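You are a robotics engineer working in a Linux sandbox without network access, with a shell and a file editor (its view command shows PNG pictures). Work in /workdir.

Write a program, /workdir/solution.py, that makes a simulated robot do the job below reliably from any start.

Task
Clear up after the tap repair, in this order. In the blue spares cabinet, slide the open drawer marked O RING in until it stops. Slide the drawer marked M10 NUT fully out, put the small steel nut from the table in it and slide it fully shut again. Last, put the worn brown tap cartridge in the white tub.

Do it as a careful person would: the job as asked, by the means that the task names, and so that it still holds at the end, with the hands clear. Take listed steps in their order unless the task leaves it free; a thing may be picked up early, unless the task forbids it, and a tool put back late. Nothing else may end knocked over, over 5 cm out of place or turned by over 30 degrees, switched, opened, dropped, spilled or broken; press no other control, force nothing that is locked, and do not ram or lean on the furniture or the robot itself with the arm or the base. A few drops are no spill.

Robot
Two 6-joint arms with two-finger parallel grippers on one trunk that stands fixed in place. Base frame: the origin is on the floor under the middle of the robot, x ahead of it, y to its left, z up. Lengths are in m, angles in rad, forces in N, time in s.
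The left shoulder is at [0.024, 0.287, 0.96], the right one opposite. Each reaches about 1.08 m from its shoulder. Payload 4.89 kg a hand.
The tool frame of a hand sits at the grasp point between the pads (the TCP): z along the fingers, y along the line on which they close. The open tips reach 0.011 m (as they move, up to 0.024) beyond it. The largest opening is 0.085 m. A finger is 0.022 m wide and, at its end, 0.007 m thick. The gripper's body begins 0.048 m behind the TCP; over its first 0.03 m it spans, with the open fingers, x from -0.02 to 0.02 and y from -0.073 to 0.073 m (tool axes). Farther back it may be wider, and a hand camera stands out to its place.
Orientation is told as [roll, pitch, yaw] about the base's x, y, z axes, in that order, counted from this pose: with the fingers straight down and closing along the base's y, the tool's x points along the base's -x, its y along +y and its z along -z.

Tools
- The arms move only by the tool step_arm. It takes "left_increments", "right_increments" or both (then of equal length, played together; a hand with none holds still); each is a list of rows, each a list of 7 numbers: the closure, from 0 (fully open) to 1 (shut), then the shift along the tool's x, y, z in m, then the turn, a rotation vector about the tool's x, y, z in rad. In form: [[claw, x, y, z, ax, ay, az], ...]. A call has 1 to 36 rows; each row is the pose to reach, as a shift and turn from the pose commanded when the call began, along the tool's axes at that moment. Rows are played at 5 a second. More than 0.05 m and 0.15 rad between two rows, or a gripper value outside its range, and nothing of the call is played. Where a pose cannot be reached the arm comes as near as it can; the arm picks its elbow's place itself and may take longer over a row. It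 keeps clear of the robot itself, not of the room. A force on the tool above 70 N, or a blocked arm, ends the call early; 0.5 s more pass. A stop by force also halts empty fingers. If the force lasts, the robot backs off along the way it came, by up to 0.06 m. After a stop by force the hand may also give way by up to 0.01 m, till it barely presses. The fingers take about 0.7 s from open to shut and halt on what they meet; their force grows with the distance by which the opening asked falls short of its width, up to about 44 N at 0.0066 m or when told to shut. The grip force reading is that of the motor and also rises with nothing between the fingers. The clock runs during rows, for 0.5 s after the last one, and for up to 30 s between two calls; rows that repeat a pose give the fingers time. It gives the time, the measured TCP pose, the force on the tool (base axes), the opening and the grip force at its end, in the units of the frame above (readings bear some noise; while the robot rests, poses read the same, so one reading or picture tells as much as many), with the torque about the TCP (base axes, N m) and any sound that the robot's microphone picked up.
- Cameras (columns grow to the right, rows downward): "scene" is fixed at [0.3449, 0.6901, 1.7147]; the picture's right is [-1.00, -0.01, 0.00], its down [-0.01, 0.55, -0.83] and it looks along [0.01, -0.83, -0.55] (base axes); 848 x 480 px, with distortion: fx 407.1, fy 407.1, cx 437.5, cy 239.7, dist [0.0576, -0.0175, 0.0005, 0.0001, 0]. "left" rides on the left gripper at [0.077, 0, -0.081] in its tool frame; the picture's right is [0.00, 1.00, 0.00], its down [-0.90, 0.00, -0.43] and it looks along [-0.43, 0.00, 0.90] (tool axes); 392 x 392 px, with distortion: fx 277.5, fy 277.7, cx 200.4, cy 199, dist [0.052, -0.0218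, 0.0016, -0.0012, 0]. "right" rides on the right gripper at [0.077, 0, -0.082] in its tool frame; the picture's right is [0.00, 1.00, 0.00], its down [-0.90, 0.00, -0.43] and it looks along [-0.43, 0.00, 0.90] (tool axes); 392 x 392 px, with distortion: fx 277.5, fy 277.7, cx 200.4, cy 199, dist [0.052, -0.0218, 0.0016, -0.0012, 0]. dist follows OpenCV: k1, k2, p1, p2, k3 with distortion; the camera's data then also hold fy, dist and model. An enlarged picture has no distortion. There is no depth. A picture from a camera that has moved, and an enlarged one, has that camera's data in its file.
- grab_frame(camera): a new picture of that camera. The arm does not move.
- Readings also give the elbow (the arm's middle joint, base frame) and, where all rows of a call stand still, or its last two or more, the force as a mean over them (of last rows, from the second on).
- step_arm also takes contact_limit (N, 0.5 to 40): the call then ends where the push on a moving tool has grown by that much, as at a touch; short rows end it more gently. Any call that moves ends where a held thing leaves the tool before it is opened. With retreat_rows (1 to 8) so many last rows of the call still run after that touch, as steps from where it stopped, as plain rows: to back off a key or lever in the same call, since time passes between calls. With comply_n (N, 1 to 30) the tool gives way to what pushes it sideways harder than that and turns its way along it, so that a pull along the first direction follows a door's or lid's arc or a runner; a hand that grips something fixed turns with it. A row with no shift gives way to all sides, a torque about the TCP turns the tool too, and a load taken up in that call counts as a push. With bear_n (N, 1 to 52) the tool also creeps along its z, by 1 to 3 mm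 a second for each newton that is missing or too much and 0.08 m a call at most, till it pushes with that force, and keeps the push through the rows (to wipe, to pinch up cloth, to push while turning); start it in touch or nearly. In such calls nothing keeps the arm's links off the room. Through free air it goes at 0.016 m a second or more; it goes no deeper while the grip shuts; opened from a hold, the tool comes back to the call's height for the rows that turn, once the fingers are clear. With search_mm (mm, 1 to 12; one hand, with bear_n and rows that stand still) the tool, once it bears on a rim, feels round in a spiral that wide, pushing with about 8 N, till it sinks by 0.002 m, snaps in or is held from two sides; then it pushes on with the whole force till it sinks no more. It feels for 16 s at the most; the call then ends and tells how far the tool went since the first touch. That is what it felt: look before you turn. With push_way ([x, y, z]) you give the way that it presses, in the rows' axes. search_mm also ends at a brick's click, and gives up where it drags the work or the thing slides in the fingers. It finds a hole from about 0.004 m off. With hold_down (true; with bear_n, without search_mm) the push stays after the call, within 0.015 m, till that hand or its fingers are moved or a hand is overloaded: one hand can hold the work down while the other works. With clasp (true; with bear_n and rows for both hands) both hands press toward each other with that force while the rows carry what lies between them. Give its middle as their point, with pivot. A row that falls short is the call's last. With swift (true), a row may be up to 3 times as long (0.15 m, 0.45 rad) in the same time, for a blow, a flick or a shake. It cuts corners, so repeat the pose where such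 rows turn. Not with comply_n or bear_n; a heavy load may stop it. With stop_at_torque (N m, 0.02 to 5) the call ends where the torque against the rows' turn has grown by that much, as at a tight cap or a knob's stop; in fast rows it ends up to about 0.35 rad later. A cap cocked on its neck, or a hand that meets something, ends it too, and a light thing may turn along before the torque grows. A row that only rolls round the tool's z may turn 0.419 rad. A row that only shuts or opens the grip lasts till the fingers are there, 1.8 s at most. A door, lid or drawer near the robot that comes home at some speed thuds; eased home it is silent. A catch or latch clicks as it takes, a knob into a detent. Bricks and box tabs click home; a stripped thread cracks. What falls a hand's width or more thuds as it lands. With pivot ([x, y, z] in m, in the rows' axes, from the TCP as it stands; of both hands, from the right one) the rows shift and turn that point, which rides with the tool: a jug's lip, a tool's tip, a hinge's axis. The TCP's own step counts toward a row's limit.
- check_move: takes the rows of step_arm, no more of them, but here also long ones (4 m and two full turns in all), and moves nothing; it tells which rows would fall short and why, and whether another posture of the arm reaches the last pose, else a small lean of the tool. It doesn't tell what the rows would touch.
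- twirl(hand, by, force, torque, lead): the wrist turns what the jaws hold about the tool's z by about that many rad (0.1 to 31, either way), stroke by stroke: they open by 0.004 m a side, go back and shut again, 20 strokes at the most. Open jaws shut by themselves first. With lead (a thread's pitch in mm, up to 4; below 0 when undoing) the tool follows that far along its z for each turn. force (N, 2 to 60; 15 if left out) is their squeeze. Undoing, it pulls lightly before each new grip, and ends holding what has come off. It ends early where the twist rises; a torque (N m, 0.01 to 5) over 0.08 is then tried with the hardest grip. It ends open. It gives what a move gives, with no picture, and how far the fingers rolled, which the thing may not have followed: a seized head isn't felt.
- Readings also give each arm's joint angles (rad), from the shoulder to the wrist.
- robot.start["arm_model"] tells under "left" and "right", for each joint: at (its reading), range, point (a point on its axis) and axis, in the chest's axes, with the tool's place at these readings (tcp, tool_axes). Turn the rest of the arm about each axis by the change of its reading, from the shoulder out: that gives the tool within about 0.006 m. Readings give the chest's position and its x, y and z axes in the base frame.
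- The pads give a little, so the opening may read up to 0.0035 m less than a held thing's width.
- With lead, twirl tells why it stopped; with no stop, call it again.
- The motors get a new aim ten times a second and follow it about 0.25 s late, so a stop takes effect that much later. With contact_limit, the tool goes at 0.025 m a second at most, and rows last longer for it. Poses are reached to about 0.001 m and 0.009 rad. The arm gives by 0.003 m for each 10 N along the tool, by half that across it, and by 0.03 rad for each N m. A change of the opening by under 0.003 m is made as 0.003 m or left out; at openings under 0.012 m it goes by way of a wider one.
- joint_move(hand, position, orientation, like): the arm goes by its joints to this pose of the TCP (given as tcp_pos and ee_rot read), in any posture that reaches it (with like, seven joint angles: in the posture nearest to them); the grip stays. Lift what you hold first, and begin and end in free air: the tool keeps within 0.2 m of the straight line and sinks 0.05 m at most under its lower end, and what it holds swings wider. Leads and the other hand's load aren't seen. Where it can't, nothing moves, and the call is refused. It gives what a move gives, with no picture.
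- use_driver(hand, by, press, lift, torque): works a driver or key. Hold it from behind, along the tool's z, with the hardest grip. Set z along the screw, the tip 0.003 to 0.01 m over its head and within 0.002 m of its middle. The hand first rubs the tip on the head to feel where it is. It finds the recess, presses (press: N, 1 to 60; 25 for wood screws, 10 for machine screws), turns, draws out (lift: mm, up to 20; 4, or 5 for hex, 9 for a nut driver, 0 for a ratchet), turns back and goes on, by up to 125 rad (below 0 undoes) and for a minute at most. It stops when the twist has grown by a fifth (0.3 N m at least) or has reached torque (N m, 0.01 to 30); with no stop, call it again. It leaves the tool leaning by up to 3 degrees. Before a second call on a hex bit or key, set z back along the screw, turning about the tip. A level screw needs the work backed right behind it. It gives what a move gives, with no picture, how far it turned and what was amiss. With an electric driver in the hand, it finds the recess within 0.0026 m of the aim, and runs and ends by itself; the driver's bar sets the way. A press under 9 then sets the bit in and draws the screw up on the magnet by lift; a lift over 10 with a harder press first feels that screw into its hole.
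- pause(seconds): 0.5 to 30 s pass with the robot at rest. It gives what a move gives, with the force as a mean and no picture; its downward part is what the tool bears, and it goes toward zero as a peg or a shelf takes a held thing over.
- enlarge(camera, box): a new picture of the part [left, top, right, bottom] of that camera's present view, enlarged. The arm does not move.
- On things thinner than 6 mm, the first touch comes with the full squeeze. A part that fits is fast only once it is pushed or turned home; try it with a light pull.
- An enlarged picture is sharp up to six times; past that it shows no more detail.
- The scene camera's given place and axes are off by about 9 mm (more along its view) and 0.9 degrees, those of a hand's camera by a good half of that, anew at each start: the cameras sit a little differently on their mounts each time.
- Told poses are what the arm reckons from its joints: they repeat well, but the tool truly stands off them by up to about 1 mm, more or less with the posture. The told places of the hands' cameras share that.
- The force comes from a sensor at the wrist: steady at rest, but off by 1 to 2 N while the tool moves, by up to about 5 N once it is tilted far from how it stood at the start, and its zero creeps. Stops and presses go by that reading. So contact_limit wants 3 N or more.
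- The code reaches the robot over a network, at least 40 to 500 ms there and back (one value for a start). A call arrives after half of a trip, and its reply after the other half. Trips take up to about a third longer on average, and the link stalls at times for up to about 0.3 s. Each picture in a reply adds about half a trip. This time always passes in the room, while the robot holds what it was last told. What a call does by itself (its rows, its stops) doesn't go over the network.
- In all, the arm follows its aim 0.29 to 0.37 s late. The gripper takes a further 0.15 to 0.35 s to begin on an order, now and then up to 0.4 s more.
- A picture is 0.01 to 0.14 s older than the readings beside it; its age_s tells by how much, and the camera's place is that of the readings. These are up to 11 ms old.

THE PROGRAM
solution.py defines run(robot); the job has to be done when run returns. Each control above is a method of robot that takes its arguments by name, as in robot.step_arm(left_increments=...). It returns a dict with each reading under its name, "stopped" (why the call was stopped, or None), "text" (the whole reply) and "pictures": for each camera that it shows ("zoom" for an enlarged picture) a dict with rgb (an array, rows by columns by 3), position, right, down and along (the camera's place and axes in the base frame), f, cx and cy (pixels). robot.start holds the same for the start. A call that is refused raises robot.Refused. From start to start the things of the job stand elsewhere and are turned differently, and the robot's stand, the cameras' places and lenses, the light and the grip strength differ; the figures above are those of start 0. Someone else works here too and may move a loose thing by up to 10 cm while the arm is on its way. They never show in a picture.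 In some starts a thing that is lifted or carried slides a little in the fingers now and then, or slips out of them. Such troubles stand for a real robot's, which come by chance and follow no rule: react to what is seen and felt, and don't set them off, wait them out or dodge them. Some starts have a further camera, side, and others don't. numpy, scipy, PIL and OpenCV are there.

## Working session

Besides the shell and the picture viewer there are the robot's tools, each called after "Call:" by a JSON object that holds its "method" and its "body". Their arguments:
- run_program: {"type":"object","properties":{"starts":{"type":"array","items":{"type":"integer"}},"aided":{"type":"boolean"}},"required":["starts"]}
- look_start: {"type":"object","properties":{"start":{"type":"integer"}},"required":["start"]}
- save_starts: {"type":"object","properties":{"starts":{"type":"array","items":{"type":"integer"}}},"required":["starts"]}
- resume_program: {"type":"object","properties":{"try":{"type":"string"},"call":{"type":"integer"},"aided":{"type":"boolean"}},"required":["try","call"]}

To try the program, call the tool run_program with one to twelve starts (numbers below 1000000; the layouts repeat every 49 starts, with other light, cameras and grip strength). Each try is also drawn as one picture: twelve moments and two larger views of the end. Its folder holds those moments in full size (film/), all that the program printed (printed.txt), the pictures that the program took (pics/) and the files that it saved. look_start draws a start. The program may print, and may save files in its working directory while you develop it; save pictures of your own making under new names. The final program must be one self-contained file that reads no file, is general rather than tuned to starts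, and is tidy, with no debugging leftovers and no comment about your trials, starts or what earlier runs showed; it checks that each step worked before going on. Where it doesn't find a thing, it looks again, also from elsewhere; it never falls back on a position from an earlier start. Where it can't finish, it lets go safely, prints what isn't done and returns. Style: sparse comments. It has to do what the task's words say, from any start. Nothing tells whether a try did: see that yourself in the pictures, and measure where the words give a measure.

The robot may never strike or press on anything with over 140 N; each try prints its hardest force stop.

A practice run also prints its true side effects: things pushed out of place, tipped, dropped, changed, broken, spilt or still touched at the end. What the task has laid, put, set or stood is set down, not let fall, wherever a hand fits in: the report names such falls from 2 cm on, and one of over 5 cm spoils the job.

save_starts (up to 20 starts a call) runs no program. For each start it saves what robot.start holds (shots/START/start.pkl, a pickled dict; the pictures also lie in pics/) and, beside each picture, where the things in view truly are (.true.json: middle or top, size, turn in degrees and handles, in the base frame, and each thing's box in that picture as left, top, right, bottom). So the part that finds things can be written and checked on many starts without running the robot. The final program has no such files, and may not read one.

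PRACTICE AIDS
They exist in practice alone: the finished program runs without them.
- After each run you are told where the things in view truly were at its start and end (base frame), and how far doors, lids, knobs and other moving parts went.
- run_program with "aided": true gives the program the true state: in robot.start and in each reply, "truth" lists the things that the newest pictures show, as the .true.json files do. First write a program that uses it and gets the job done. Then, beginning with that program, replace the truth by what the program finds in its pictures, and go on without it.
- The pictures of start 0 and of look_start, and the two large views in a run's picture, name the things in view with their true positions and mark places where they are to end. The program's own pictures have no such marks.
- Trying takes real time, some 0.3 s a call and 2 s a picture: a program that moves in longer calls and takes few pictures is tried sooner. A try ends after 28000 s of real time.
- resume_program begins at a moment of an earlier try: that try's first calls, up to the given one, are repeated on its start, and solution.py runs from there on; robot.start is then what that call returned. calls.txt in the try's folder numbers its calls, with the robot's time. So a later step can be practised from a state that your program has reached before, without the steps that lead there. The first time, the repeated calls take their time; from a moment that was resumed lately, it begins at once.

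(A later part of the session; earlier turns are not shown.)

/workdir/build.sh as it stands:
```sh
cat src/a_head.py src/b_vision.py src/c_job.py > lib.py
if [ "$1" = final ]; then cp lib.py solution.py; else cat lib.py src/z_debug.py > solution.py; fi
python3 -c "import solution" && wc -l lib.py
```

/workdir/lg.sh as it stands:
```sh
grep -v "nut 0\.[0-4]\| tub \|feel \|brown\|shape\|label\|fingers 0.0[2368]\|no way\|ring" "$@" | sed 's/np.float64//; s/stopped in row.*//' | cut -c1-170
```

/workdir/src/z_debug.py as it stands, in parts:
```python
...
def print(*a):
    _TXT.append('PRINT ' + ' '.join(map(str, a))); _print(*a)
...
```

Call:
{"method": "run_program", "body": {"starts": [139,145,146,129,104,105,106,107]}}

```text
start 139: the program ran to its end; ended at 249 s after 118 calls; force stops 0; side effects: none; picture: runs/013_start139/film.png
truly, at the start (base frame, m): O ring drawer middle [0.499, 0.15, 1.133], slid to 0.12 (shut 0.0, open 0.12); M10 nut drawer middle [0.619, 0.02, 1.224], slid to 0.0 (shut 0.0, open 0.12); steel nut middle [0.405, 0.008, 0.882], turned -34.0 degrees; worn tap cartridge middle [0.28, 0.072, 0.891], turned 70.0 degrees; food tub middle [0.37, -0.108, 0.912], turned 104.0 degrees; gland nut drawer middle [0.619, -0.11, 1.224], slid to 0.0 (shut 0.0, open 0.12); spray rose drawer middle [0.619, -0.11, 1.315], slid to 0.0 (shut 0.0, open 0.12); drain seal drawer middle [0.619, -0.11, 1.133], slid to 0.0 (shut 0.0, open 0.12); table foot drawer middle [0.619, -0.11, 1.406], slid to 0.0 (shut 0.0, open 0.12); wall plug drawer middle [0.619, 0.15, 1.406], slid to 0.0 (shut 0.0, open 0.12); 13 A fuse drawer middle [0.619, 0.28, 1.406], slid to 0.0 (shut 0.0, open 0.12); wash jet drawer middle [0.619, 0.15,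 1.315], slid to 0.0 (shut 0.0, open 0.12); rack clip drawer middle [0.619, 0.02, 1.406], slid to 0.0 (shut 0.0, open 0.12); rinse jet middle [0.663, -0.007, 1.304], turned -84.0 degrees; cold cartridge drawer middle [0.619, 0.28, 1.315], slid to 0.0 (shut 0.0, open 0.12); rinse jet drawer middle [0.619, 0.02, 1.315], slid to 0.0 (shut 0.0, open 0.12)
truly, at the end (base frame, m): O ring drawer middle [0.619, 0.15, 1.133], slid to -0.0 (shut 0.0, open 0.12); M10 nut drawer middle [0.619, 0.02, 1.224], slid to -0.0 (shut 0.0, open 0.12); worn tap cartridge middle [0.368, -0.108, 0.895], turned 10.0 degrees; food tub middle [0.37, -0.108, 0.912], turned 104.0 degrees; M8 nut drawer middle [0.619, 0.15, 1.224], slid to 0.0 (shut 0.0, open 0.12); adjustable spanner middle [0.4, 0.3, 0.888], turned -96.0 degrees; wash jet drawer middle [0.619, 0.15, 1.315], slid to 0.0 (shut 0.0, open 0.12); M6 nut drawer middle [0.619, 0.28, 1.224], slid to 0.0 (shut 0.0, open 0.12); hose washer drawer middle [0.619, 0.28, 1.133], slid to 0.0 (shut 0.0, open 0.12); fibre washer drawer middle [0.619, 0.02, 1.133], slid to 0.0 (shut 0.0, open 0.12); cold cartridge drawer middle [0.619, 0.28, 1.315], slid to 0.0 (shut 0.0, open 0.12); rinse jet drawer middle [0.619, 0.02, 1.315], slid to 0.0 (shut 0.0, open 0.12); cold tap cartridge middle [0.635, 0.251, 1.306], turned 0.0 degrees; cross screwdriver middle [0.29, 0.37, 0.895], turned -82.0 degrees; wall plug drawer middle [0.619, 0.15, 1.406], slid to 0.0 (shut 0.0, open 0.12); 13 A fuse drawer middle [0.619, 0.28, 1.406], slid to 0.0 (shut 0.0, open 0.12)
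truly, parts that move: O ring drawer slides from 0 (shut) to 120 (open) mm: 120 at the start, -0 to 120 on the way, -0 at the end; M10 nut drawer slides from 0 (shut) to 120 (open) mm: 0 at the start, 0 to 120 on the way, -0 at the end; gland nut drawer slides from 0 (shut) to 120 (open) mm: 0 at the start, 0 to 0 on the way, 0 at the end; spray rose drawer slides from 0 (shut) to 120 (open) mm: 0 at the start, 0 to 0 on the way, 0 at the end; drain seal drawer slides from 0 (shut) to 120 (open) mm: 0 at the start, 0 to 0 on the way, 0 at the end; table foot drawer slides from 0 (shut) to 120 (open) mm: 0 at the start, 0 to 0 on the way, 0 at the end; wall plug drawer slides from 0 (shut) to 120 (open) mm: 0 at the start, 0 to 0 on the way, 0 at the end; 13 A fuse drawer slides from 0 (shut) to 120 (open) mm: 0 at the start, 0 to 0 on the way, 0 at the end

start 145: the program ran to its end; ended at 194 s after 97 calls; force stops 0; side effects: none; picture: runs/013_start145/film.png
truly, at the start (base frame, m): O ring drawer middle [0.499, 0.2, 1.133], slid to 0.12 (shut 0.0, open 0.12); M10 nut drawer middle [0.619, 0.07, 1.224], slid to 0.0 (shut 0.0, open 0.12); steel nut middle [0.258, 0.243, 0.882], turned -40.0 degrees; worn tap cartridge middle [0.404, 0.16, 0.891], turned 178.0 degrees; food tub middle [0.297, 0.027, 0.912], turned -13.0 degrees; gland nut drawer middle [0.619, -0.06, 1.224], slid to 0.0 (shut 0.0, open 0.12); spray rose drawer middle [0.619, -0.06, 1.315], slid to 0.0 (shut 0.0, open 0.12); drain seal drawer middle [0.619, -0.06, 1.133], slid to 0.0 (shut 0.0, open 0.12); table foot drawer middle [0.619, -0.06, 1.406], slid to 0.0 (shut 0.0, open 0.12); 13 A fuse drawer middle [0.619, 0.33, 1.406], slid to 0.0 (shut 0.0, open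 0.12); wall plug drawer middle [0.619, 0.2, 1.406], slid to 0.0 (shut 0.0, open 0.12); M10 nut middle [0.665, 0.043, 1.207], turned -120.0 degrees; rinse jet drawer middle [0.619, 0.07, 1.315], slid to 0.0 (shut 0.0, open 0.12); cold cartridge drawer middle [0.619, 0.33, 1.315], slid to 0.0 (shut 0.0, open 0.12); fibre washer drawer middle [0.619, 0.07, 1.133], slid to 0.0 (shut 0.0, open 0.12); wash jet drawer middle [0.619, 0.2, 1.315], slid to 0.0 (shut 0.0, open 0.12)
truly, at the end (base frame, m): O ring drawer middle [0.619, 0.2, 1.133], slid to -0.0 (shut 0.0, open 0.12); M10 nut drawer middle [0.619, 0.07, 1.224], slid to -0.0 (shut 0.0, open 0.12); worn tap cartridge middle [0.297, 0.027, 0.895], turned 163.0 degrees; food tub middle [0.297, 0.027, 0.912], turned -13.0 degrees; M8 nut drawer middle [0.619, 0.2, 1.224], slid to 0.0 (shut 0.0, open 0.12); fibre washer drawer middle [0.619, 0.07, 1.133], slid to 0.0 (shut 0.0, open 0.12); wash jet drawer middle [0.619, 0.2, 1.315], slid to 0.0 (shut 0.0, open 0.12); rinse jet drawer middle [0.619, 0.07, 1.315], slid to 0.0 (shut 0.0, open 0.12); adjustable spanner middle [0.4, 0.35, 0.888], turned -96.0 degrees; M6 nut drawer middle [0.619, 0.33, 1.224], slid to 0.0 (shut 0.0, open 0.12); hose washer drawer middle [0.619, 0.33, 1.133], slid to 0.0 (shut 0.0, open 0.12); gland nut drawer middle [0.619, -0.06, 1.224], slid to 0.0 (shut 0.0, open 0.12); drain seal drawer middle [0.619, -0.06, 1.133], slid to 0.0 (shut 0.0, open 0.12); cold cartridge drawer middle [0.619, 0.33, 1.315], slid to 0.0 (shut 0.0, open 0.12); wall plug drawer middle [0.619, 0.2, 1.406], slid to 0.0 (shut 0.0, open 0.12); rack clip drawer middle [0.619, 0.07, 1.406], slid to 0.0 (shut 0.0, open 0.12)
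truly, parts that move: O ring drawer slides from 0 (shut) to 120 (open) mm: 120 at the start, -0 to 120 on the way, -0 at the end; M10 nut drawer slides from 0 (shut) to 120 (open) mm: 0 at the start, 0 to 120 on the way, -0 at the end; gland nut drawer slides from 0 (shut) to 120 (open) mm: 0 at the start, 0 to 0 on the way, 0 at the end; spray rose drawer slides from 0 (shut) to 120 (open) mm: 0 at the start, 0 to 0 on the way, 0 at the end; drain seal drawer slides from 0 (shut) to 120 (open) mm: 0 at the start, 0 to 0 on the way, 0 at the end; table foot drawer slides from 0 (shut) to 120 (open) mm: 0 at the start, 0 to 0 on the way, 0 at the end; 13 A fuse drawer slides from 0 (shut) to 120 (open) mm: 0 at the start, 0 to 0 on the way, 0 at the end; wall plug drawer slides from 0 (shut) to 120 (open) mm: 0 at the start, 0 to 0 on the way, 0 at the end

start 146: the program ran to its end; ended at 179 s after 97 calls; force stops 0; side effects: none; picture: runs/013_start146/film.png
truly, at the start (base frame, m): O ring drawer middle [0.449, 0.1, 1.133], slid to 0.12 (shut 0.0, open 0.12); M10 nut drawer middle [0.569, -0.03, 1.224], slid to 0.0 (shut 0.0, open 0.12); steel nut middle [0.337, 0.089, 0.882], turned 116.0 degrees; worn tap cartridge middle [0.401, 0.005, 0.891], turned 135.0 degrees; food tub middle [0.262, -0.087, 0.912], turned 102.0 degrees; table foot drawer middle [0.569, -0.16, 1.406], slid to 0.0 (shut 0.0, open 0.12); 13 A fuse drawer middle [0.569, 0.23, 1.406], slid to 0.0 (shut 0.0, open 0.12); wall plug drawer middle [0.569, 0.1, 1.406], slid to 0.0 (shut 0.0, open 0.12); rack clip drawer middle [0.569, -0.03, 1.406], slid to 0.0 (shut 0.0, open 0.12); spray rose drawer middle [0.569, -0.16, 1.315], slid to 0.0 (shut 0.0, open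 0.12); cold cartridge drawer middle [0.569, 0.23, 1.315], slid to 0.0 (shut 0.0, open 0.12); wash jet drawer middle [0.569, 0.1, 1.315], slid to 0.0 (shut 0.0, open 0.12); cold tap cartridge middle [0.585, 0.201, 1.306], turned 0.0 degrees; rinse jet drawer middle [0.569, -0.03, 1.315], slid to 0.0 (shut 0.0, open 0.12); 5 A fuse drawer middle [0.569, 0.36, 1.406], slid to 0.0 (shut 0.0, open 0.12); cold tap cartridge middle [0.587, 0.261, 1.306], turned 0.0 degrees
truly, at the end (base frame, m): O ring drawer middle [0.569, 0.1, 1.133], slid to -0.0 (shut 0.0, open 0.12); M10 nut drawer middle [0.569, -0.03, 1.224], slid to -0.0 (shut 0.0, open 0.12); steel nut middle [0.589, -0.03, 1.206], turned 156.0 degrees; worn tap cartridge middle [0.26, -0.087, 0.895], turned 149.0 degrees; food tub middle [0.262, -0.087, 0.912], turned 102.0 degrees; M8 nut drawer middle [0.569, 0.1, 1.224], slid to 0.0 (shut 0.0, open 0.12); O ring seal middle [0.566, 0.1, 1.114], turned -141.0 degrees; adjustable spanner middle [0.35, 0.25, 0.888], turned -96.0 degrees; M6 nut drawer middle [0.569, 0.23, 1.224], slid to 0.0 (shut 0.0, open 0.12); hose washer drawer middle [0.569, 0.23, 1.133], slid to 0.0 (shut 0.0, open 0.12); wash jet drawer middle [0.569, 0.1, 1.315], slid to 0.0 (shut 0.0, open 0.12); cross screwdriver middle [0.24, 0.32, 0.895], turned -82.0 degrees; cold cartridge drawer middle [0.569, 0.23, 1.315], slid to 0.0 (shut 0.0, open 0.12); table foot drawer middle [0.569, -0.16, 1.406], slid to 0.0 (shut 0.0, open 0.12); fibre washer drawer middle [0.569, -0.03, 1.133], slid to 0.0 (shut 0.0, open 0.12); O ring seal middle [0.615, 0.098, 1.114], turned -136.0 degrees
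truly, parts that move: O ring drawer slides from 0 (shut) to 120 (open) mm: 120 at the start, -0 to 120 on the way, -0 at the end; M10 nut drawer slides from 0 (shut) to 120 (open) mm: 0 at the start, 0 to 120 on the way, -0 at the end; table foot drawer slides from 0 (shut) to 120 (open) mm: 0 at the start, 0 to 0 on the way, 0 at the end; 13 A fuse drawer slides from 0 (shut) to 120 (open) mm: 0 at the start, 0 to 0 on the way, 0 at the end; wall plug drawer slides from 0 (shut) to 120 (open) mm: 0 at the start, 0 to 0 on the way, 0 at the end; rack clip drawer slides from 0 (shut) to 120 (open) mm: 0 at the start, 0 to 0 on the way, 0 at the end; spray rose drawer slides from 0 (shut) to 120 (open) mm: 0 at the start, 0 to 0 on the way, 0 at the end; cold cartridge drawer slides from 0 (shut) to 120 (open) mm: 0 at the start, 0 to 0 on the way, 0 at the end

start 129: the program ran to its end; ended at 180 s after 97 calls; force stops 0; side effects: none; picture: runs/013_start129/film.png
truly, at the start (base frame, m): O ring drawer middle [0.549, 0.1, 1.133], slid to 0.12 (shut 0.0, open 0.12); M10 nut drawer middle [0.669, -0.03, 1.224], slid to 0.0 (shut 0.0, open 0.12); steel nut middle [0.339, -0.121, 0.882], turned -137.0 degrees; worn tap cartridge middle [0.445, 0.066, 0.891], turned 66.0 degrees; food tub middle [0.46, -0.142, 0.912], turned -87.0 degrees; wall plug drawer middle [0.669, 0.1, 1.406], slid to 0.0 (shut 0.0, open 0.12); table foot drawer middle [0.669, -0.16, 1.406], slid to 0.0 (shut 0.0, open 0.12); 13 A fuse drawer middle [0.669, 0.23, 1.406], slid to 0.0 (shut 0.0, open 0.12); rack clip drawer middle [0.669, -0.03, 1.406], slid to 0.0 (shut 0.0, open 0.12); wash jet drawer middle [0.669, 0.1, 1.315], slid to 0.0 (shut 0.0, open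 0.12); spray rose drawer middle [0.669, -0.16, 1.315], slid to 0.0 (shut 0.0, open 0.12); cold cartridge drawer middle [0.669, 0.23, 1.315], slid to 0.0 (shut 0.0, open 0.12); rinse jet drawer middle [0.669, -0.03, 1.315], slid to 0.0 (shut 0.0, open 0.12); 5 A fuse drawer middle [0.669, 0.36, 1.406], slid to 0.0 (shut 0.0, open 0.12); M8 nut drawer middle [0.669, 0.1, 1.224], slid to 0.0 (shut 0.0, open 0.12); gland nut drawer middle [0.669, -0.16, 1.224], slid to 0.0 (shut 0.0, open 0.12)
truly, at the end (base frame, m): O ring drawer middle [0.669, 0.1, 1.133], slid to -0.0 (shut 0.0, open 0.12); M10 nut drawer middle [0.669, -0.03, 1.224], slid to -0.0 (shut 0.0, open 0.12); worn tap cartridge middle [0.457, -0.143, 0.895], turned 6.0 degrees; food tub middle [0.46, -0.142, 0.912], turned -87.0 degrees; O ring seal middle [0.666, 0.1, 1.114], turned -141.0 degrees; M8 nut drawer middle [0.669, 0.1, 1.224], slid to 0.0 (shut 0.0, open 0.12); adjustable spanner middle [0.45, 0.25, 0.888], turned -96.0 degrees; hose washer drawer middle [0.669, 0.23, 1.133], slid to 0.0 (shut 0.0, open 0.12); M6 nut drawer middle [0.669, 0.23, 1.224], slid to 0.0 (shut 0.0, open 0.12); cross screwdriver middle [0.34, 0.32, 0.895], turned -82.0 degrees; wash jet drawer middle [0.669, 0.1, 1.315], slid to 0.0 (shut 0.0, open 0.12); cold cartridge drawer middle [0.669, 0.23, 1.315], slid to 0.0 (shut 0.0, open 0.12); fibre washer drawer middle [0.669, -0.03, 1.133], slid to 0.0 (shut 0.0, open 0.12); O ring seal middle [0.715, 0.127, 1.114], turned -8.0 degrees; O ring seal middle [0.715, 0.098, 1.114], turned -136.0 degrees; O ring seal middle [0.712, 0.07, 1.114], turned -121.0 degrees
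truly, parts that move: O ring drawer slides from 0 (shut) to 120 (open) mm: 120 at the start, -0 to 120 on the way, -0 at the end; M10 nut drawer slides from 0 (shut) to 120 (open) mm: 0 at the start, 0 to 120 on the way, -0 at the end; wall plug drawer slides from 0 (shut) to 120 (open) mm: 0 at the start, 0 to 0 on the way, 0 at the end; table foot drawer slides from 0 (shut) to 120 (open) mm: 0 at the start, 0 to 0 on the way, 0 at the end; 13 A fuse drawer slides from 0 (shut) to 120 (open) mm: 0 at the start, 0 to 0 on the way, 0 at the end; rack clip drawer slides from 0 (shut) to 120 (open) mm: 0 at the start, 0 to 0 on the way, 0 at the end; wash jet drawer slides from 0 (shut) to 120 (open) mm: 0 at the start, 0 to 0 on the way, 0 at the end; spray rose drawer slides from 0 (shut) to 120 (open) mm: 0 at the start, 0 to 0 on the way, 0 at the end

start 104: the program ran to its end; ended at 176 s after 97 calls; force stops 0; side effects: none; picture: runs/013_start104/film.png
truly, at the start (base frame, m): O ring drawer middle [0.499, 0.15, 1.133], slid to 0.12 (shut 0.0, open 0.12); M10 nut drawer middle [0.619, 0.02, 1.224], slid to 0.0 (shut 0.0, open 0.12); steel nut middle [0.314, 0.119, 0.882], turned 148.0 degrees; worn tap cartridge middle [0.408, 0.087, 0.891], turned 80.0 degrees; food tub middle [0.401, -0.07, 0.912], turned 172.0 degrees; gland nut drawer middle [0.619, -0.11, 1.224], slid to 0.0 (shut 0.0, open 0.12); spray rose drawer middle [0.619, -0.11, 1.315], slid to 0.0 (shut 0.0, open 0.12); spray rose middle [0.666, -0.138, 1.304], turned -66.0 degrees; drain seal drawer middle [0.619, -0.11, 1.133], slid to 0.0 (shut 0.0, open 0.12); table foot drawer middle [0.619, -0.11, 1.406], slid to 0.0 (shut 0.0, open 0.12); wall plug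 drawer middle [0.619, 0.15, 1.406], slid to 0.0 (shut 0.0, open 0.12); 13 A fuse drawer middle [0.619, 0.28, 1.406], slid to 0.0 (shut 0.0, open 0.12); wash jet drawer middle [0.619, 0.15, 1.315], slid to 0.0 (shut 0.0, open 0.12); rinse jet drawer middle [0.619, 0.02, 1.315], slid to 0.0 (shut 0.0, open 0.12); fibre washer drawer middle [0.619, 0.02, 1.133], slid to 0.0 (shut 0.0, open 0.12); cold cartridge drawer middle [0.619, 0.28, 1.315], slid to 0.0 (shut 0.0, open 0.12)
truly, at the end (base frame, m): O ring drawer middle [0.619, 0.15, 1.133], slid to -0.0 (shut 0.0, open 0.12); M10 nut drawer middle [0.619, 0.02, 1.224], slid to -0.0 (shut 0.0, open 0.12); steel nut middle [0.64, 0.021, 1.206], turned -157.0 degrees; worn tap cartridge middle [0.398, -0.071, 0.895], turned 35.0 degrees; food tub middle [0.401, -0.07, 0.912], turned 173.0 degrees; M8 nut drawer middle [0.619, 0.15, 1.224], slid to 0.0 (shut 0.0, open 0.12); adjustable spanner middle [0.4, 0.3, 0.888], turned -96.0 degrees; hose washer drawer middle [0.619, 0.28, 1.133], slid to 0.0 (shut 0.0, open 0.12); wash jet drawer middle [0.619, 0.15, 1.315], slid to 0.0 (shut 0.0, open 0.12); M6 nut drawer middle [0.619, 0.28, 1.224], slid to 0.0 (shut 0.0, open 0.12); fibre washer drawer middle [0.619, 0.02, 1.133], slid to 0.0 (shut 0.0, open 0.12); cold cartridge drawer middle [0.619, 0.28, 1.315], slid to 0.0 (shut 0.0, open 0.12); rinse jet drawer middle [0.619, 0.02, 1.315], slid to 0.0 (shut 0.0, open 0.12); cross screwdriver middle [0.29, 0.37, 0.895], turned -82.0 degrees; cold tap cartridge middle [0.635, 0.251, 1.306], turned 0.0 degrees; wash jet middle [0.663, 0.183, 1.304], turned -66.0 degrees
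truly, parts that move: O ring drawer slides from 0 (shut) to 120 (open) mm: 120 at the start, -0 to 120 on the way, -0 at the end; M10 nut drawer slides from 0 (shut) to 120 (open) mm: 0 at the start, 0 to 120 on the way, -0 at the end; gland nut drawer slides from 0 (shut) to 120 (open) mm: 0 at the start, 0 to 0 on the way, 0 at the end; spray rose drawer slides from 0 (shut) to 120 (open) mm: 0 at the start, 0 to 0 on the way, 0 at the end; drain seal drawer slides from 0 (shut) to 120 (open) mm: 0 at the start, 0 to 0 on the way, 0 at the end; table foot drawer slides from 0 (shut) to 120 (open) mm: 0 at the start, 0 to 0 on the way, 0 at the end; wall plug drawer slides from 0 (shut) to 120 (open) mm: 0 at the start, 0 to 0 on the way, 0 at the end; 13 A fuse drawer slides from 0 (shut) to 120 (open) mm: 0 at the start, 0 to 0 on the way, 0 at the end

start 105: the program ran to its end; ended at 245 s after 122 calls; force stops 0; side effects: none; picture: runs/013_start105/film.png
truly, at the start (base frame, m): O ring drawer middle [0.499, 0.15, 1.133], slid to 0.12 (shut 0.0, open 0.12); M10 nut drawer middle [0.619, 0.02, 1.224], slid to 0.0 (shut 0.0, open 0.12); steel nut middle [0.294, 0.091, 0.882], turned -151.0 degrees; worn tap cartridge middle [0.392, 0.113, 0.891], turned -177.0 degrees; food tub middle [0.371, -0.102, 0.912], turned 37.0 degrees; table foot drawer middle [0.619, -0.11, 1.406], slid to 0.0 (shut 0.0, open 0.12); wall plug drawer middle [0.619, 0.15, 1.406], slid to 0.0 (shut 0.0, open 0.12); rack clip drawer middle [0.619, 0.02, 1.406], slid to 0.0 (shut 0.0, open 0.12); spray rose drawer middle [0.619, -0.11, 1.315], slid to 0.0 (shut 0.0, open 0.12); 13 A fuse drawer middle [0.619, 0.28, 1.406], slid to 0.0 (shut 0.0,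 open 0.12); table foot middle [0.664, -0.108, 1.397], turned -90.0 degrees; table foot middle [0.666, -0.142, 1.397], turned -96.0 degrees; wash jet drawer middle [0.619, 0.15, 1.315], slid to 0.0 (shut 0.0, open 0.12); rinse jet drawer middle [0.619, 0.02, 1.315], slid to 0.0 (shut 0.0, open 0.12); cold cartridge drawer middle [0.619, 0.28, 1.315], slid to 0.0 (shut 0.0, open 0.12); wall plug middle [0.666, 0.178, 1.389], turned -93.0 degrees
truly, at the end (base frame, m): O ring drawer middle [0.619, 0.15, 1.133], slid to -0.0 (shut 0.0, open 0.12); M10 nut drawer middle [0.619, 0.02, 1.224], slid to -0.0 (shut 0.0, open 0.12); worn tap cartridge middle [0.37, -0.101, 0.895], turned 169.0 degrees; food tub middle [0.371, -0.102, 0.912], turned 37.0 degrees; O ring seal middle [0.612, 0.181, 1.114], turned -144.0 degrees; M8 nut drawer middle [0.619, 0.15, 1.224], slid to 0.0 (shut 0.0, open 0.12); O ring seal middle [0.616, 0.15, 1.114], turned -141.0 degrees; adjustable spanner middle [0.4, 0.3, 0.888], turned -96.0 degrees; wash jet drawer middle [0.619, 0.15, 1.315], slid to 0.0 (shut 0.0, open 0.12); M6 nut drawer middle [0.619, 0.28, 1.224], slid to 0.0 (shut 0.0, open 0.12); fibre washer drawer middle [0.619, 0.02, 1.133], slid to 0.0 (shut 0.0, open 0.12); hose washer drawer middle [0.619, 0.28, 1.133], slid to 0.0 (shut 0.0, open 0.12); O ring seal middle [0.665, 0.148, 1.114], turned -136.0 degrees; O ring seal middle [0.665, 0.177, 1.114], turned -8.0 degrees; rinse jet drawer middle [0.619, 0.02, 1.315], slid to 0.0 (shut 0.0, open 0.12); cold cartridge drawer middle [0.619, 0.28, 1.315], slid to 0.0 (shut 0.0, open 0.12)
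truly, parts that move: O ring drawer slides from 0 (shut) to 120 (open) mm: 120 at the start, -0 to 120 on the way, -0 at the end; M10 nut drawer slides from 0 (shut) to 120 (open) mm: 0 at the start, 0 to 120 on the way, -0 at the end; table foot drawer slides from 0 (shut) to 120 (open) mm: 0 at the start, 0 to 0 on the way, 0 at the end; wall plug drawer slides from 0 (shut) to 120 (open) mm: 0 at the start, 0 to 0 on the way, 0 at the end; rack clip drawer slides from 0 (shut) to 120 (open) mm: 0 at the start, 0 to 0 on the way, 0 at the end; spray rose drawer slides from 0 (shut) to 120 (open) mm: 0 at the start, 0 to 0 on the way, 0 at the end; 13 A fuse drawer slides from 0 (shut) to 120 (open) mm: 0 at the start, 0 to 0 on the way, 0 at the end; wash jet drawer slides from 0 (shut) to 120 (open) mm: 0 at the start, 0 to 0 on the way, 0 at the end
Trying again: the fingers didn't close on the nut

start 106: the program ran to its end; ended at 185 s after 102 calls; force stops 0; side effects: none; picture: runs/013_start106/film.png
truly, at the start (base frame, m): O ring drawer middle [0.549, 0.2, 1.133], slid to 0.12 (shut 0.0, open 0.12); M10 nut drawer middle [0.669, 0.07, 1.224], slid to 0.0 (shut 0.0, open 0.12); steel nut middle [0.361, 0.177, 0.882], turned -147.0 degrees; worn tap cartridge middle [0.317, 0.105, 0.891], turned 61.0 degrees; food tub middle [0.44, -0.06, 0.912], turned -90.0 degrees; gland nut drawer middle [0.669, -0.06, 1.224], slid to 0.0 (shut 0.0, open 0.12); spray rose drawer middle [0.669, -0.06, 1.315], slid to 0.0 (shut 0.0, open 0.12); drain seal drawer middle [0.669, -0.06, 1.133], slid to 0.0 (shut 0.0, open 0.12); table foot drawer middle [0.669, -0.06, 1.406], slid to 0.0 (shut 0.0, open 0.12); wall plug drawer middle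 [0.669, 0.2, 1.406], slid to 0.0 (shut 0.0, open 0.12); rack clip drawer middle [0.669, 0.07, 1.406], slid to 0.0 (shut 0.0, open 0.12); 13 A fuse drawer middle [0.669, 0.33, 1.406], slid to 0.0 (shut 0.0, open 0.12); wash jet drawer middle [0.669, 0.2, 1.315], slid to 0.0 (shut 0.0, open 0.12); M10 nut middle [0.715, 0.043, 1.207], turned -120.0 degrees; rinse jet drawer middle [0.669, 0.07, 1.315], slid to 0.0 (shut 0.0, open 0.12); cold cartridge drawer middle [0.669, 0.33, 1.315], slid to 0.0 (shut 0.0, open 0.12)
truly, at the end (base frame, m): O ring drawer middle [0.669, 0.2, 1.133], slid to -0.0 (shut 0.0, open 0.12); M10 nut drawer middle [0.669, 0.07, 1.224], slid to -0.0 (shut 0.0, open 0.12); worn tap cartridge middle [0.435, -0.058, 0.895], turned -1.0 degrees; food tub middle [0.44, -0.06, 0.912], turned -90.0 degrees; M8 nut drawer middle [0.669, 0.2, 1.224], slid to 0.0 (shut 0.0, open 0.12); fibre washer drawer middle [0.669, 0.07, 1.133], slid to 0.0 (shut 0.0, open 0.12); wash jet drawer middle [0.669, 0.2, 1.315], slid to 0.0 (shut 0.0, open 0.12); rinse jet drawer middle [0.669, 0.07, 1.315], slid to 0.0 (shut 0.0, open 0.12); adjustable spanner middle [0.45, 0.35, 0.888], turned -96.0 degrees; M6 nut drawer middle [0.669, 0.33, 1.224], slid to 0.0 (shut 0.0, open 0.12); hose washer drawer middle [0.669, 0.33, 1.133], slid to 0.0 (shut 0.0, open 0.12); gland nut drawer middle [0.669, -0.06, 1.224], slid to 0.0 (shut 0.0, open 0.12); drain seal drawer middle [0.669, -0.06, 1.133], slid to 0.0 (shut 0.0, open 0.12); cold cartridge drawer middle [0.669, 0.33, 1.315], slid to 0.0 (shut 0.0, open 0.12); wall plug drawer middle [0.669, 0.2, 1.406], slid to 0.0 (shut 0.0, open 0.12); rack clip drawer middle [0.669, 0.07, 1.406], slid to 0.0 (shut 0.0, open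 0.12)
truly, parts that move: O ring drawer slides from 0 (shut) to 120 (open) mm: 120 at the start, -0 to 120 on the way, -0 at the end; M10 nut drawer slides from 0 (shut) to 120 (open) mm: 0 at the start, 0 to 120 on the way, -0 at the end; gland nut drawer slides from 0 (shut) to 120 (open) mm: 0 at the start, 0 to 0 on the way, 0 at the end; spray rose drawer slides from 0 (shut) to 120 (open) mm: 0 at the start, 0 to 0 on the way, 0 at the end; drain seal drawer slides from 0 (shut) to 120 (open) mm: 0 at the start, 0 to 0 on the way, 0 at the end; table foot drawer slides from 0 (shut) to 120 (open) mm: 0 at the start, 0 to 0 on the way, 0 at the end; wall plug drawer slides from 0 (shut) to 120 (open) mm: 0 at the start, 0 to 0 on the way, 0 at the end; rack clip drawer slides from 0 (shut) to 120 (open) mm: 0 at the start, 0 to 0 on the way, 0 at the end

start 107: the program ran to its end; ended at 180 s after 97 calls; force stops 0; side effects: none; picture: runs/013_start107/film.png
truly, at the start (base frame, m): O ring drawer middle [0.499, 0.15, 1.133], slid to 0.12 (shut 0.0, open 0.12); M10 nut drawer middle [0.619, 0.02, 1.224], slid to 0.0 (shut 0.0, open 0.12); steel nut middle [0.407, 0.16, 0.882], turned -36.0 degrees; worn tap cartridge middle [0.348, 0.093, 0.891], turned 107.0 degrees; food tub middle [0.385, -0.075, 0.912], turned 153.0 degrees; gland nut drawer middle [0.619, -0.11, 1.224], slid to 0.0 (shut 0.0, open 0.12); spray rose drawer middle [0.619, -0.11, 1.315], slid to 0.0 (shut 0.0, open 0.12); spray rose middle [0.666, -0.138, 1.304], turned -66.0 degrees; drain seal drawer middle [0.619, -0.11, 1.133], slid to 0.0 (shut 0.0, open 0.12); table foot middle [0.666, -0.142, 1.397], turned -96.0 degrees; table foot drawer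 middle [0.619, -0.11, 1.406], slid to 0.0 (shut 0.0, open 0.12); table foot middle [0.664, -0.108, 1.397], turned -90.0 degrees; table foot middle [0.666, -0.079, 1.397], turned -90.0 degrees; 13 A fuse drawer middle [0.619, 0.28, 1.406], slid to 0.0 (shut 0.0, open 0.12); wall plug drawer middle [0.619, 0.15, 1.406], slid to 0.0 (shut 0.0, open 0.12); rinse jet drawer middle [0.619, 0.02, 1.315], slid to 0.0 (shut 0.0, open 0.12)
truly, at the end (base frame, m): O ring drawer middle [0.619, 0.15, 1.133], slid to -0.0 (shut 0.0, open 0.12); M10 nut drawer middle [0.619, 0.02, 1.224], slid to -0.0 (shut 0.0, open 0.12); worn tap cartridge middle [0.384, -0.072, 0.895], turned 108.0 degrees; food tub middle [0.385, -0.075, 0.912], turned 153.0 degrees; M8 nut drawer middle [0.619, 0.15, 1.224], slid to 0.0 (shut 0.0, open 0.12); adjustable spanner middle [0.4, 0.3, 0.888], turned -96.0 degrees; wash jet drawer middle [0.619, 0.15, 1.315], slid to 0.0 (shut 0.0, open 0.12); M6 nut drawer middle [0.619, 0.28, 1.224], slid to 0.0 (shut 0.0, open 0.12); hose washer drawer middle [0.619, 0.28, 1.133], slid to 0.0 (shut 0.0, open 0.12); fibre washer drawer middle [0.619, 0.02, 1.133], slid to 0.0 (shut 0.0, open 0.12); O ring seal middle [0.662, 0.12, 1.114], turned -121.0 degrees; O ring seal middle [0.665, 0.148, 1.114], turned -136.0 degrees; O ring seal middle [0.665, 0.177, 1.114], turned -8.0 degrees; cold cartridge drawer middle [0.619, 0.28, 1.315], slid to 0.0 (shut 0.0, open 0.12); rinse jet drawer middle [0.619, 0.02, 1.315], slid to 0.0 (shut 0.0, open 0.12); cross screwdriver middle [0.29, 0.37, 0.895], turned -82.0 degrees
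truly, parts that move: O ring drawer slides from 0 (shut) to 120 (open) mm: 120 at the start, -0 to 120 on the way, -0 at the end; M10 nut drawer slides from 0 (shut) to 120 (open) mm: 0 at the start, 0 to 120 on the way, -0 at the end; gland nut drawer slides from 0 (shut) to 120 (open) mm: 0 at the start, 0 to 0 on the way, 0 at the end; spray rose drawer slides from 0 (shut) to 120 (open) mm: 0 at the start, 0 to 0 on the way, 0 at the end; drain seal drawer slides from 0 (shut) to 120 (open) mm: 0 at the start, 0 to 0 on the way, 0 at the end; table foot drawer slides from 0 (shut) to 120 (open) mm: 0 at the start, 0 to 0 on the way, 0 at the end; 13 A fuse drawer slides from 0 (shut) to 120 (open) mm: 0 at the start, 0 to 0 on the way, 0 at the end; wall plug drawer slides from 0 (shut) to 120 (open) mm: 0 at the start, 0 to 0 on the way, 0 at the end
```

```bash
cd /workdir; sh lg.sh runs/011_start142/log.txt | tail -12; echo; grep -h "feel True" runs/01[0-3]_*/log.txt | wc -l; grep -h "descend" runs/01[0-3]_*/log.txt | awk '{print int($3+100.5)-100}' | sort -n | uniq -c | tr '\n' ';'; echo; grep -h "^cabinet" runs/01[0-3]_*/log.txt | awk '{print $5,$6,$7,$8,$9}' | sed 's/.*cells//' | awk '{printf $1" "}'; echo; grep -c "^cabinet" runs/01[0-3]_*/log.txt | grep -v ":1"; grep -h " nut 0\.[5-9]" runs/01[0-3]_*/log.txt | grep -v edge | awk '{print $3}' | sort -n | head -12 | tr '\n' ' '; grep -h "shape" runs/01[0-3]_*/log.txt | awk '{print $2}' | sort -n | head -20 | tr '\n' ' '
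```

```text
[208] descend 0.1
[212] fingers 0.000 -> 0.02
[213] choose [ 0.3353 -0.111   0.9062] [0. 0. 1.] gap 0.032 cost 1.3 via 1
[216] SLIP from [0.3592 0.1082 1.0034] [-0. -0. 76.] at [ 0.3452 -0.0221  1.004 ] [ 0. -0. 31.] gap 0.0 
PRINT Trying again: it slipped out of the fingers
[222] choose [0.3499 0.0222 0.9051] [-14.   8.  58.] gap 0.038 cost 33.0 via 1
[227] choose [0.3488 0.022  0.9051] [-13.   9.  56.] gap 0.038 cost 34.3 via 1
[238] descend 0.2
[241] fingers 0.000 -> 0.02
[243] choose [ 0.339  -0.1087  0.9083] [-16.   1.  86.] gap 0.032 cost 4.1 via 1
[265] descend 7.1
[274] == cartridge_into_tub None out {}

202
      4 -1;     83 0;     18 1;     18 4;      5 7;
9 12 8 6 9 8 9 8 10 9 8 8 7 8 10 9 6 9 9 9 9 8 9 8 8 
runs/012_start130/log.txt:0
0.65 0.66 0.66 0.66 0.67 0.68 0.69 0.69 0.69 0.71 0.72 0.73 0.35 0.36 0.41 0.42 0.42 0.47 0.48 0.50 0.50 0.51 0.53 0.54 0.54 0.54 0.54 0.55 0.55 0.55 0.56 0.56 
```

```bash
cd /workdir; sh lg.sh runs/008_start63/log.txt | grep -v " nut 0" | sed -n 4,32p | cut -c1-140; awk '$2>125 && $2<185 && $4=="step_arm"' runs/008_start63/calls.txt | tr '\n' ';' | cut -c1-700
```

```text
[63] == upright_with_drawer_out False out {}
[63] choose [ 0.4101 -0.0217  0.9039] [  0.   0. -10.] gap 0.028 cost 30.2 via 1
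[69] choose [ 0.4115 -0.0219  0.9039] [  0.   0. -10.] gap 0.028 cost 26.9 via 1
[81] descend 0.3
[84] fingers 0.000 -> 0.0115
[86] choose [0.3152 0.2197 0.9054] [ -0.   0. -10.] gap 0.0115 cost -54.6 via 1
[98] descend -0.5
[102] == set_aside None out {}
[113] fingers 0.000 -> 0.0319
[125] == pull_out None out {(0, 0): 0.12}
[125] choose [0.316  0.2205 0.9039] [0. 0. 0.] gap 0.028 cost 0.3 via 1
[129] choose [0.3156 0.2203 0.9039] [0. 0. 0.] gap 0.028 cost 2.4 via 1
[140] descend 0.1
[144] fingers 0.000 -> 0.0121
[145] choose [0.5037 0.0702 1.2387] [  0. -14.   0.] gap 0.02 cost 7.1 via 3
PRINT Trying again: it slipped out of the fingers
[154] choose [0.3223 0.1899 0.9039] [  0.   0. -80.] gap 0.028 cost 3.1 via 1
[160] choose [0.3221 0.1887 0.9039] [   0.    0. -100.] gap 0.028 cost 4.9 via 1
[171] descend 0.2
[174] fingers 0.000 -> 0.0115
[176] choose [0.5037 0.0702 1.2387] [  0. -14.   0.] gap 0.02 cost 8.8 via 3
[182] choose [0.5141 0.0702 1.239 ] [  0. -18.   0.] gap 0.02 cost 16.9 via 1
PRINT Trying again: it slipped out of the fingers
[240] choose NONE
[258] == shut None out {}
PRINT Trying again: the nut can't be reached with the drawer out
[328] choose NONE
[328] == upright_with_drawer_out False out {}
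[328] choose [ 0.5209 -0.0139  0.906 ] [  5. -15.  20.] gap 0.028 cost 32.1 via 1
71 125.4 s step_arm;73 129.1 s step_arm;77 132.4 s step_arm;78 137.4 s step_arm;79 140.2 s step_arm;80 141.5 s step_arm;81 143.5 s step_arm;82 145.4 s step_arm;84 148.2 s step_arm;86 150.9 s step_arm;89 154.0 s step_arm;93 159.5 s step_arm;97 163.2 s step_arm;98 168.2 s step_arm;99 171.0 s step_arm;100 172.4 s step_arm;101 174.1 s step_arm;102 176.0 s step_arm;104 182.3 s step_arm;107 184.7 s step_arm;
```

```bash
cd /workdir; cat > solution.py <<'E'
def run(robot):
    r = robot.pause(seconds=1)
    for cam in ("left", "scene"):
        r = robot.grab_frame(camera=cam)
        print([(t["name"], t.get("centre")) for t in r["truth"] if "steel" in t["name"]] if isinstance(r["truth"], list) else str(r["truth"])[:200])
E
```

```text
(no output)
```

Call:
{"method": "resume_program", "body": {"try": "008_start63", "call": 107, "aided": true}}

```text
start 63: the program ran to its end; ended at 187 s after 3 calls; force stops 0; side effects: nut is still touched; picture: runs/014_start63/film.png
truly, at the start (base frame, m): O ring drawer middle [0.499, 0.2, 1.133], slid to 0.12 (shut 0.0, open 0.12); M10 nut drawer middle [0.619, 0.07, 1.224], slid to 0.0 (shut 0.0, open 0.12); steel nut middle [0.41, -0.022, 0.882], turned 93.0 degrees; worn tap cartridge middle [0.285, 0.109, 0.891], turned -83.0 degrees; food tub middle [0.293, -0.029, 0.912], turned 169.0 degrees; gland nut drawer middle [0.619, -0.06, 1.224], slid to 0.0 (shut 0.0, open 0.12); spray rose drawer middle [0.619, -0.06, 1.315], slid to 0.0 (shut 0.0, open 0.12); drain seal drawer middle [0.619, -0.06, 1.133], slid to 0.0 (shut 0.0, open 0.12); table foot drawer middle [0.619, -0.06, 1.406], slid to 0.0 (shut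 0.0, open 0.12); wall plug drawer middle [0.619, 0.2, 1.406], slid to 0.0 (shut 0.0, open 0.12); 13 A fuse drawer middle [0.619, 0.33, 1.406], slid to 0.0 (shut 0.0, open 0.12); wash jet drawer middle [0.619, 0.2, 1.315], slid to 0.0 (shut 0.0, open 0.12); M10 nut middle [0.665, 0.043, 1.207], turned -120.0 degrees; cold cartridge drawer middle [0.619, 0.33, 1.315], slid to 0.0 (shut 0.0, open 0.12); rack clip drawer middle [0.619, 0.07, 1.406], slid to 0.0 (shut 0.0, open 0.12); rinse jet drawer middle [0.619, 0.07, 1.315], slid to 0.0 (shut 0.0, open 0.12)
truly, at the end (base frame, m): O ring drawer middle [0.619, 0.2, 1.133], slid to -0.0 (shut 0.0, open 0.12); M10 nut drawer middle [0.499, 0.07, 1.224], slid to 0.12 (shut 0.0, open 0.12); steel nut middle [0.489, 0.07, 1.312], turned -6.0 degrees; M10 nut drawer top [0.52, 0.07, 1.203], turned -90.0 degrees; worn tap cartridge middle [0.285, 0.109, 0.891], turned -83.0 degrees; food tub middle [0.293, -0.029, 0.912], turned 169.0 degrees; M10 nut middle [0.493, 0.069, 1.207], turned -133.0 degrees; M10 nut middle [0.498, 0.102, 1.207], turned -149.0 degrees; rinse jet drawer middle [0.619, 0.07, 1.315], slid to 0.0 (shut 0.0, open 0.12); M10 nut middle [0.545, 0.069, 1.207], turned -47.0 degrees; M10 nut middle [0.545, 0.043, 1.207], turned -120.0 degrees; M10 nut middle [0.545, 0.099, 1.207], turned -38.0 degrees; rack clip drawer middle [0.619, 0.07, 1.406], slid to 0.0 (shut 0.0, open 0.12); wash jet drawer middle [0.619, 0.2, 1.315], slid to 0.0 (shut 0.0, open 0.12); spray rose drawer middle [0.619, -0.06, 1.315], slid to 0.0 (shut 0.0, open 0.12); wall plug drawer middle [0.619, 0.2, 1.406], slid to 0.0 (shut 0.0, open 0.12)
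truly, parts that move: O ring drawer slides from 0 (shut) to 120 (open) mm: 120 at the start, -0 to 120 on the way, -0 at the end; M10 nut drawer slides from 0 (shut) to 120 (open) mm: 0 at the start, 0 to 120 on the way, 120 at the end; gland nut drawer slides from 0 (shut) to 120 (open) mm: 0 at the start, 0 to 0 on the way, 0 at the end; spray rose drawer slides from 0 (shut) to 120 (open) mm: 0 at the start, 0 to 0 on the way, 0 at the end; drain seal drawer slides from 0 (shut) to 120 (open) mm: 0 at the start, 0 to 0 on the way, 0 at the end; table foot drawer slides from 0 (shut) to 120 (open) mm: 0 at the start, 0 to 0 on the way, 0 at the end; wall plug drawer slides from 0 (shut) to 120 (open) mm: 0 at the start, 0 to 0 on the way, 0 at the end; 13 A fuse drawer slides from 0 (shut) to 120 (open) mm: 0 at the start, 0 to 0 on the way, 0 at the end
[('steel nut', [0.489, 0.07, 1.312])]
[('steel nut', [0.489, 0.07, 1.312])]
```

```bash
cd /workdir; sh build.sh
```

```text
1018 lib.py
```

```bash
cd /workdir; sed -n 107,113p runs/008_start63/calls.txt | tr '\n' ';'; cp runs/014_start63/solution.py solution.py
```

```text
107 184.7 s step_arm;108 186.2 s step_arm;109 186.5 s check_move;110 190.0 s step_arm;111 190.2 s grab_frame;112 191.0 s check_move;113 192.9 s step_arm;
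```

Call:
{"method": "resume_program", "body": {"try": "008_start63", "call": 110, "aided": true}}

```text
start 63: the program ran to its end; ended at 194 s after 3 calls; force stops 1, the hardest at 70 N; side effects: none; picture: runs/015_start63/film.png
truly, at the start (base frame, m): O ring drawer middle [0.499, 0.2, 1.133], slid to 0.12 (shut 0.0, open 0.12); M10 nut drawer middle [0.619, 0.07, 1.224], slid to 0.0 (shut 0.0, open 0.12); steel nut middle [0.41, -0.022, 0.882], turned 93.0 degrees; worn tap cartridge middle [0.285, 0.109, 0.891], turned -83.0 degrees; food tub middle [0.293, -0.029, 0.912], turned 169.0 degrees; gland nut drawer middle [0.619, -0.06, 1.224], slid to 0.0 (shut 0.0, open 0.12); spray rose drawer middle [0.619, -0.06, 1.315], slid to 0.0 (shut 0.0, open 0.12); drain seal drawer middle [0.619, -0.06, 1.133], slid to 0.0 (shut 0.0, open 0.12); table foot drawer middle [0.619, -0.06, 1.406], slid to 0.0 (shut 0.0, open 0.12); wall plug drawer middle [0.619, 0.2, 1.406], slid to 0.0 (shut 0.0, open 0.12); 13 A fuse drawer middle [0.619, 0.33, 1.406], slid to 0.0 (shut 0.0, open 0.12); wash jet drawer middle [0.619, 0.2, 1.315], slid to 0.0 (shut 0.0, open 0.12); M10 nut middle [0.665, 0.043, 1.207], turned -120.0 degrees; cold cartridge drawer middle [0.619, 0.33, 1.315], slid to 0.0 (shut 0.0, open 0.12); rack clip drawer middle [0.619, 0.07, 1.406], slid to 0.0 (shut 0.0, open 0.12); rinse jet drawer middle [0.619, 0.07, 1.315], slid to 0.0 (shut 0.0, open 0.12)
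truly, at the end (base frame, m): O ring drawer middle [0.619, 0.2, 1.133], slid to -0.0 (shut 0.0, open 0.12); M10 nut drawer middle [0.499, 0.07, 1.224], slid to 0.12 (shut 0.0, open 0.12); worn tap cartridge middle [0.285, 0.109, 0.891], turned -83.0 degrees; food tub middle [0.293, -0.029, 0.912], turned 169.0 degrees; M10 nut middle [0.545, 0.043, 1.207], turned -120.0 degrees; rinse jet drawer middle [0.619, 0.07, 1.315], slid to 0.0 (shut 0.0, open 0.12); fibre washer drawer middle [0.619, 0.07, 1.133], slid to 0.0 (shut 0.0, open 0.12); gland nut drawer middle [0.619, -0.06, 1.224], slid to 0.0 (shut 0.0, open 0.12); M8 nut drawer middle [0.619, 0.2, 1.224], slid to 0.0 (shut 0.0, open 0.12); spray rose drawer middle [0.619, -0.06, 1.315], slid to 0.0 (shut 0.0, open 0.12); wash jet drawer middle [0.619, 0.2, 1.315], slid to 0.0 (shut 0.0, open 0.12); rack clip drawer middle [0.619, 0.07, 1.406], slid to 0.0 (shut 0.0, open 0.12); drain seal drawer middle [0.619, -0.06, 1.133], slid to 0.0 (shut 0.0, open 0.12); table foot drawer middle [0.619, -0.06, 1.406], slid to 0.0 (shut 0.0, open 0.12); wall plug drawer middle [0.619, 0.2, 1.406], slid to 0.0 (shut 0.0, open 0.12); M6 nut drawer middle [0.619, 0.33, 1.224], slid to 0.0 (shut 0.0, open 0.12)
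truly, parts that move: O ring drawer slides from 0 (shut) to 120 (open) mm: 120 at the start, -0 to 120 on the way, -0 at the end; M10 nut drawer slides from 0 (shut) to 120 (open) mm: 0 at the start, 0 to 120 on the way, 120 at the end; gland nut drawer slides from 0 (shut) to 120 (open) mm: 0 at the start, 0 to 0 on the way, 0 at the end; spray rose drawer slides from 0 (shut) to 120 (open) mm: 0 at the start, 0 to 0 on the way, 0 at the end; drain seal drawer slides from 0 (shut) to 120 (open) mm: 0 at the start, 0 to 0 on the way, 0 at the end; table foot drawer slides from 0 (shut) to 120 (open) mm: 0 at the start, 0 to 0 on the way, 0 at the end; wall plug drawer slides from 0 (shut) to 120 (open) mm: 0 at the start, 0 to 0 on the way, 0 at the end; 13 A fuse drawer slides from 0 (shut) to 120 (open) mm: 0 at the start, 0 to 0 on the way, 0 at the end
[]
[]
```

```bash
cd /workdir; sh build.sh
```

```text
1018 lib.py
```

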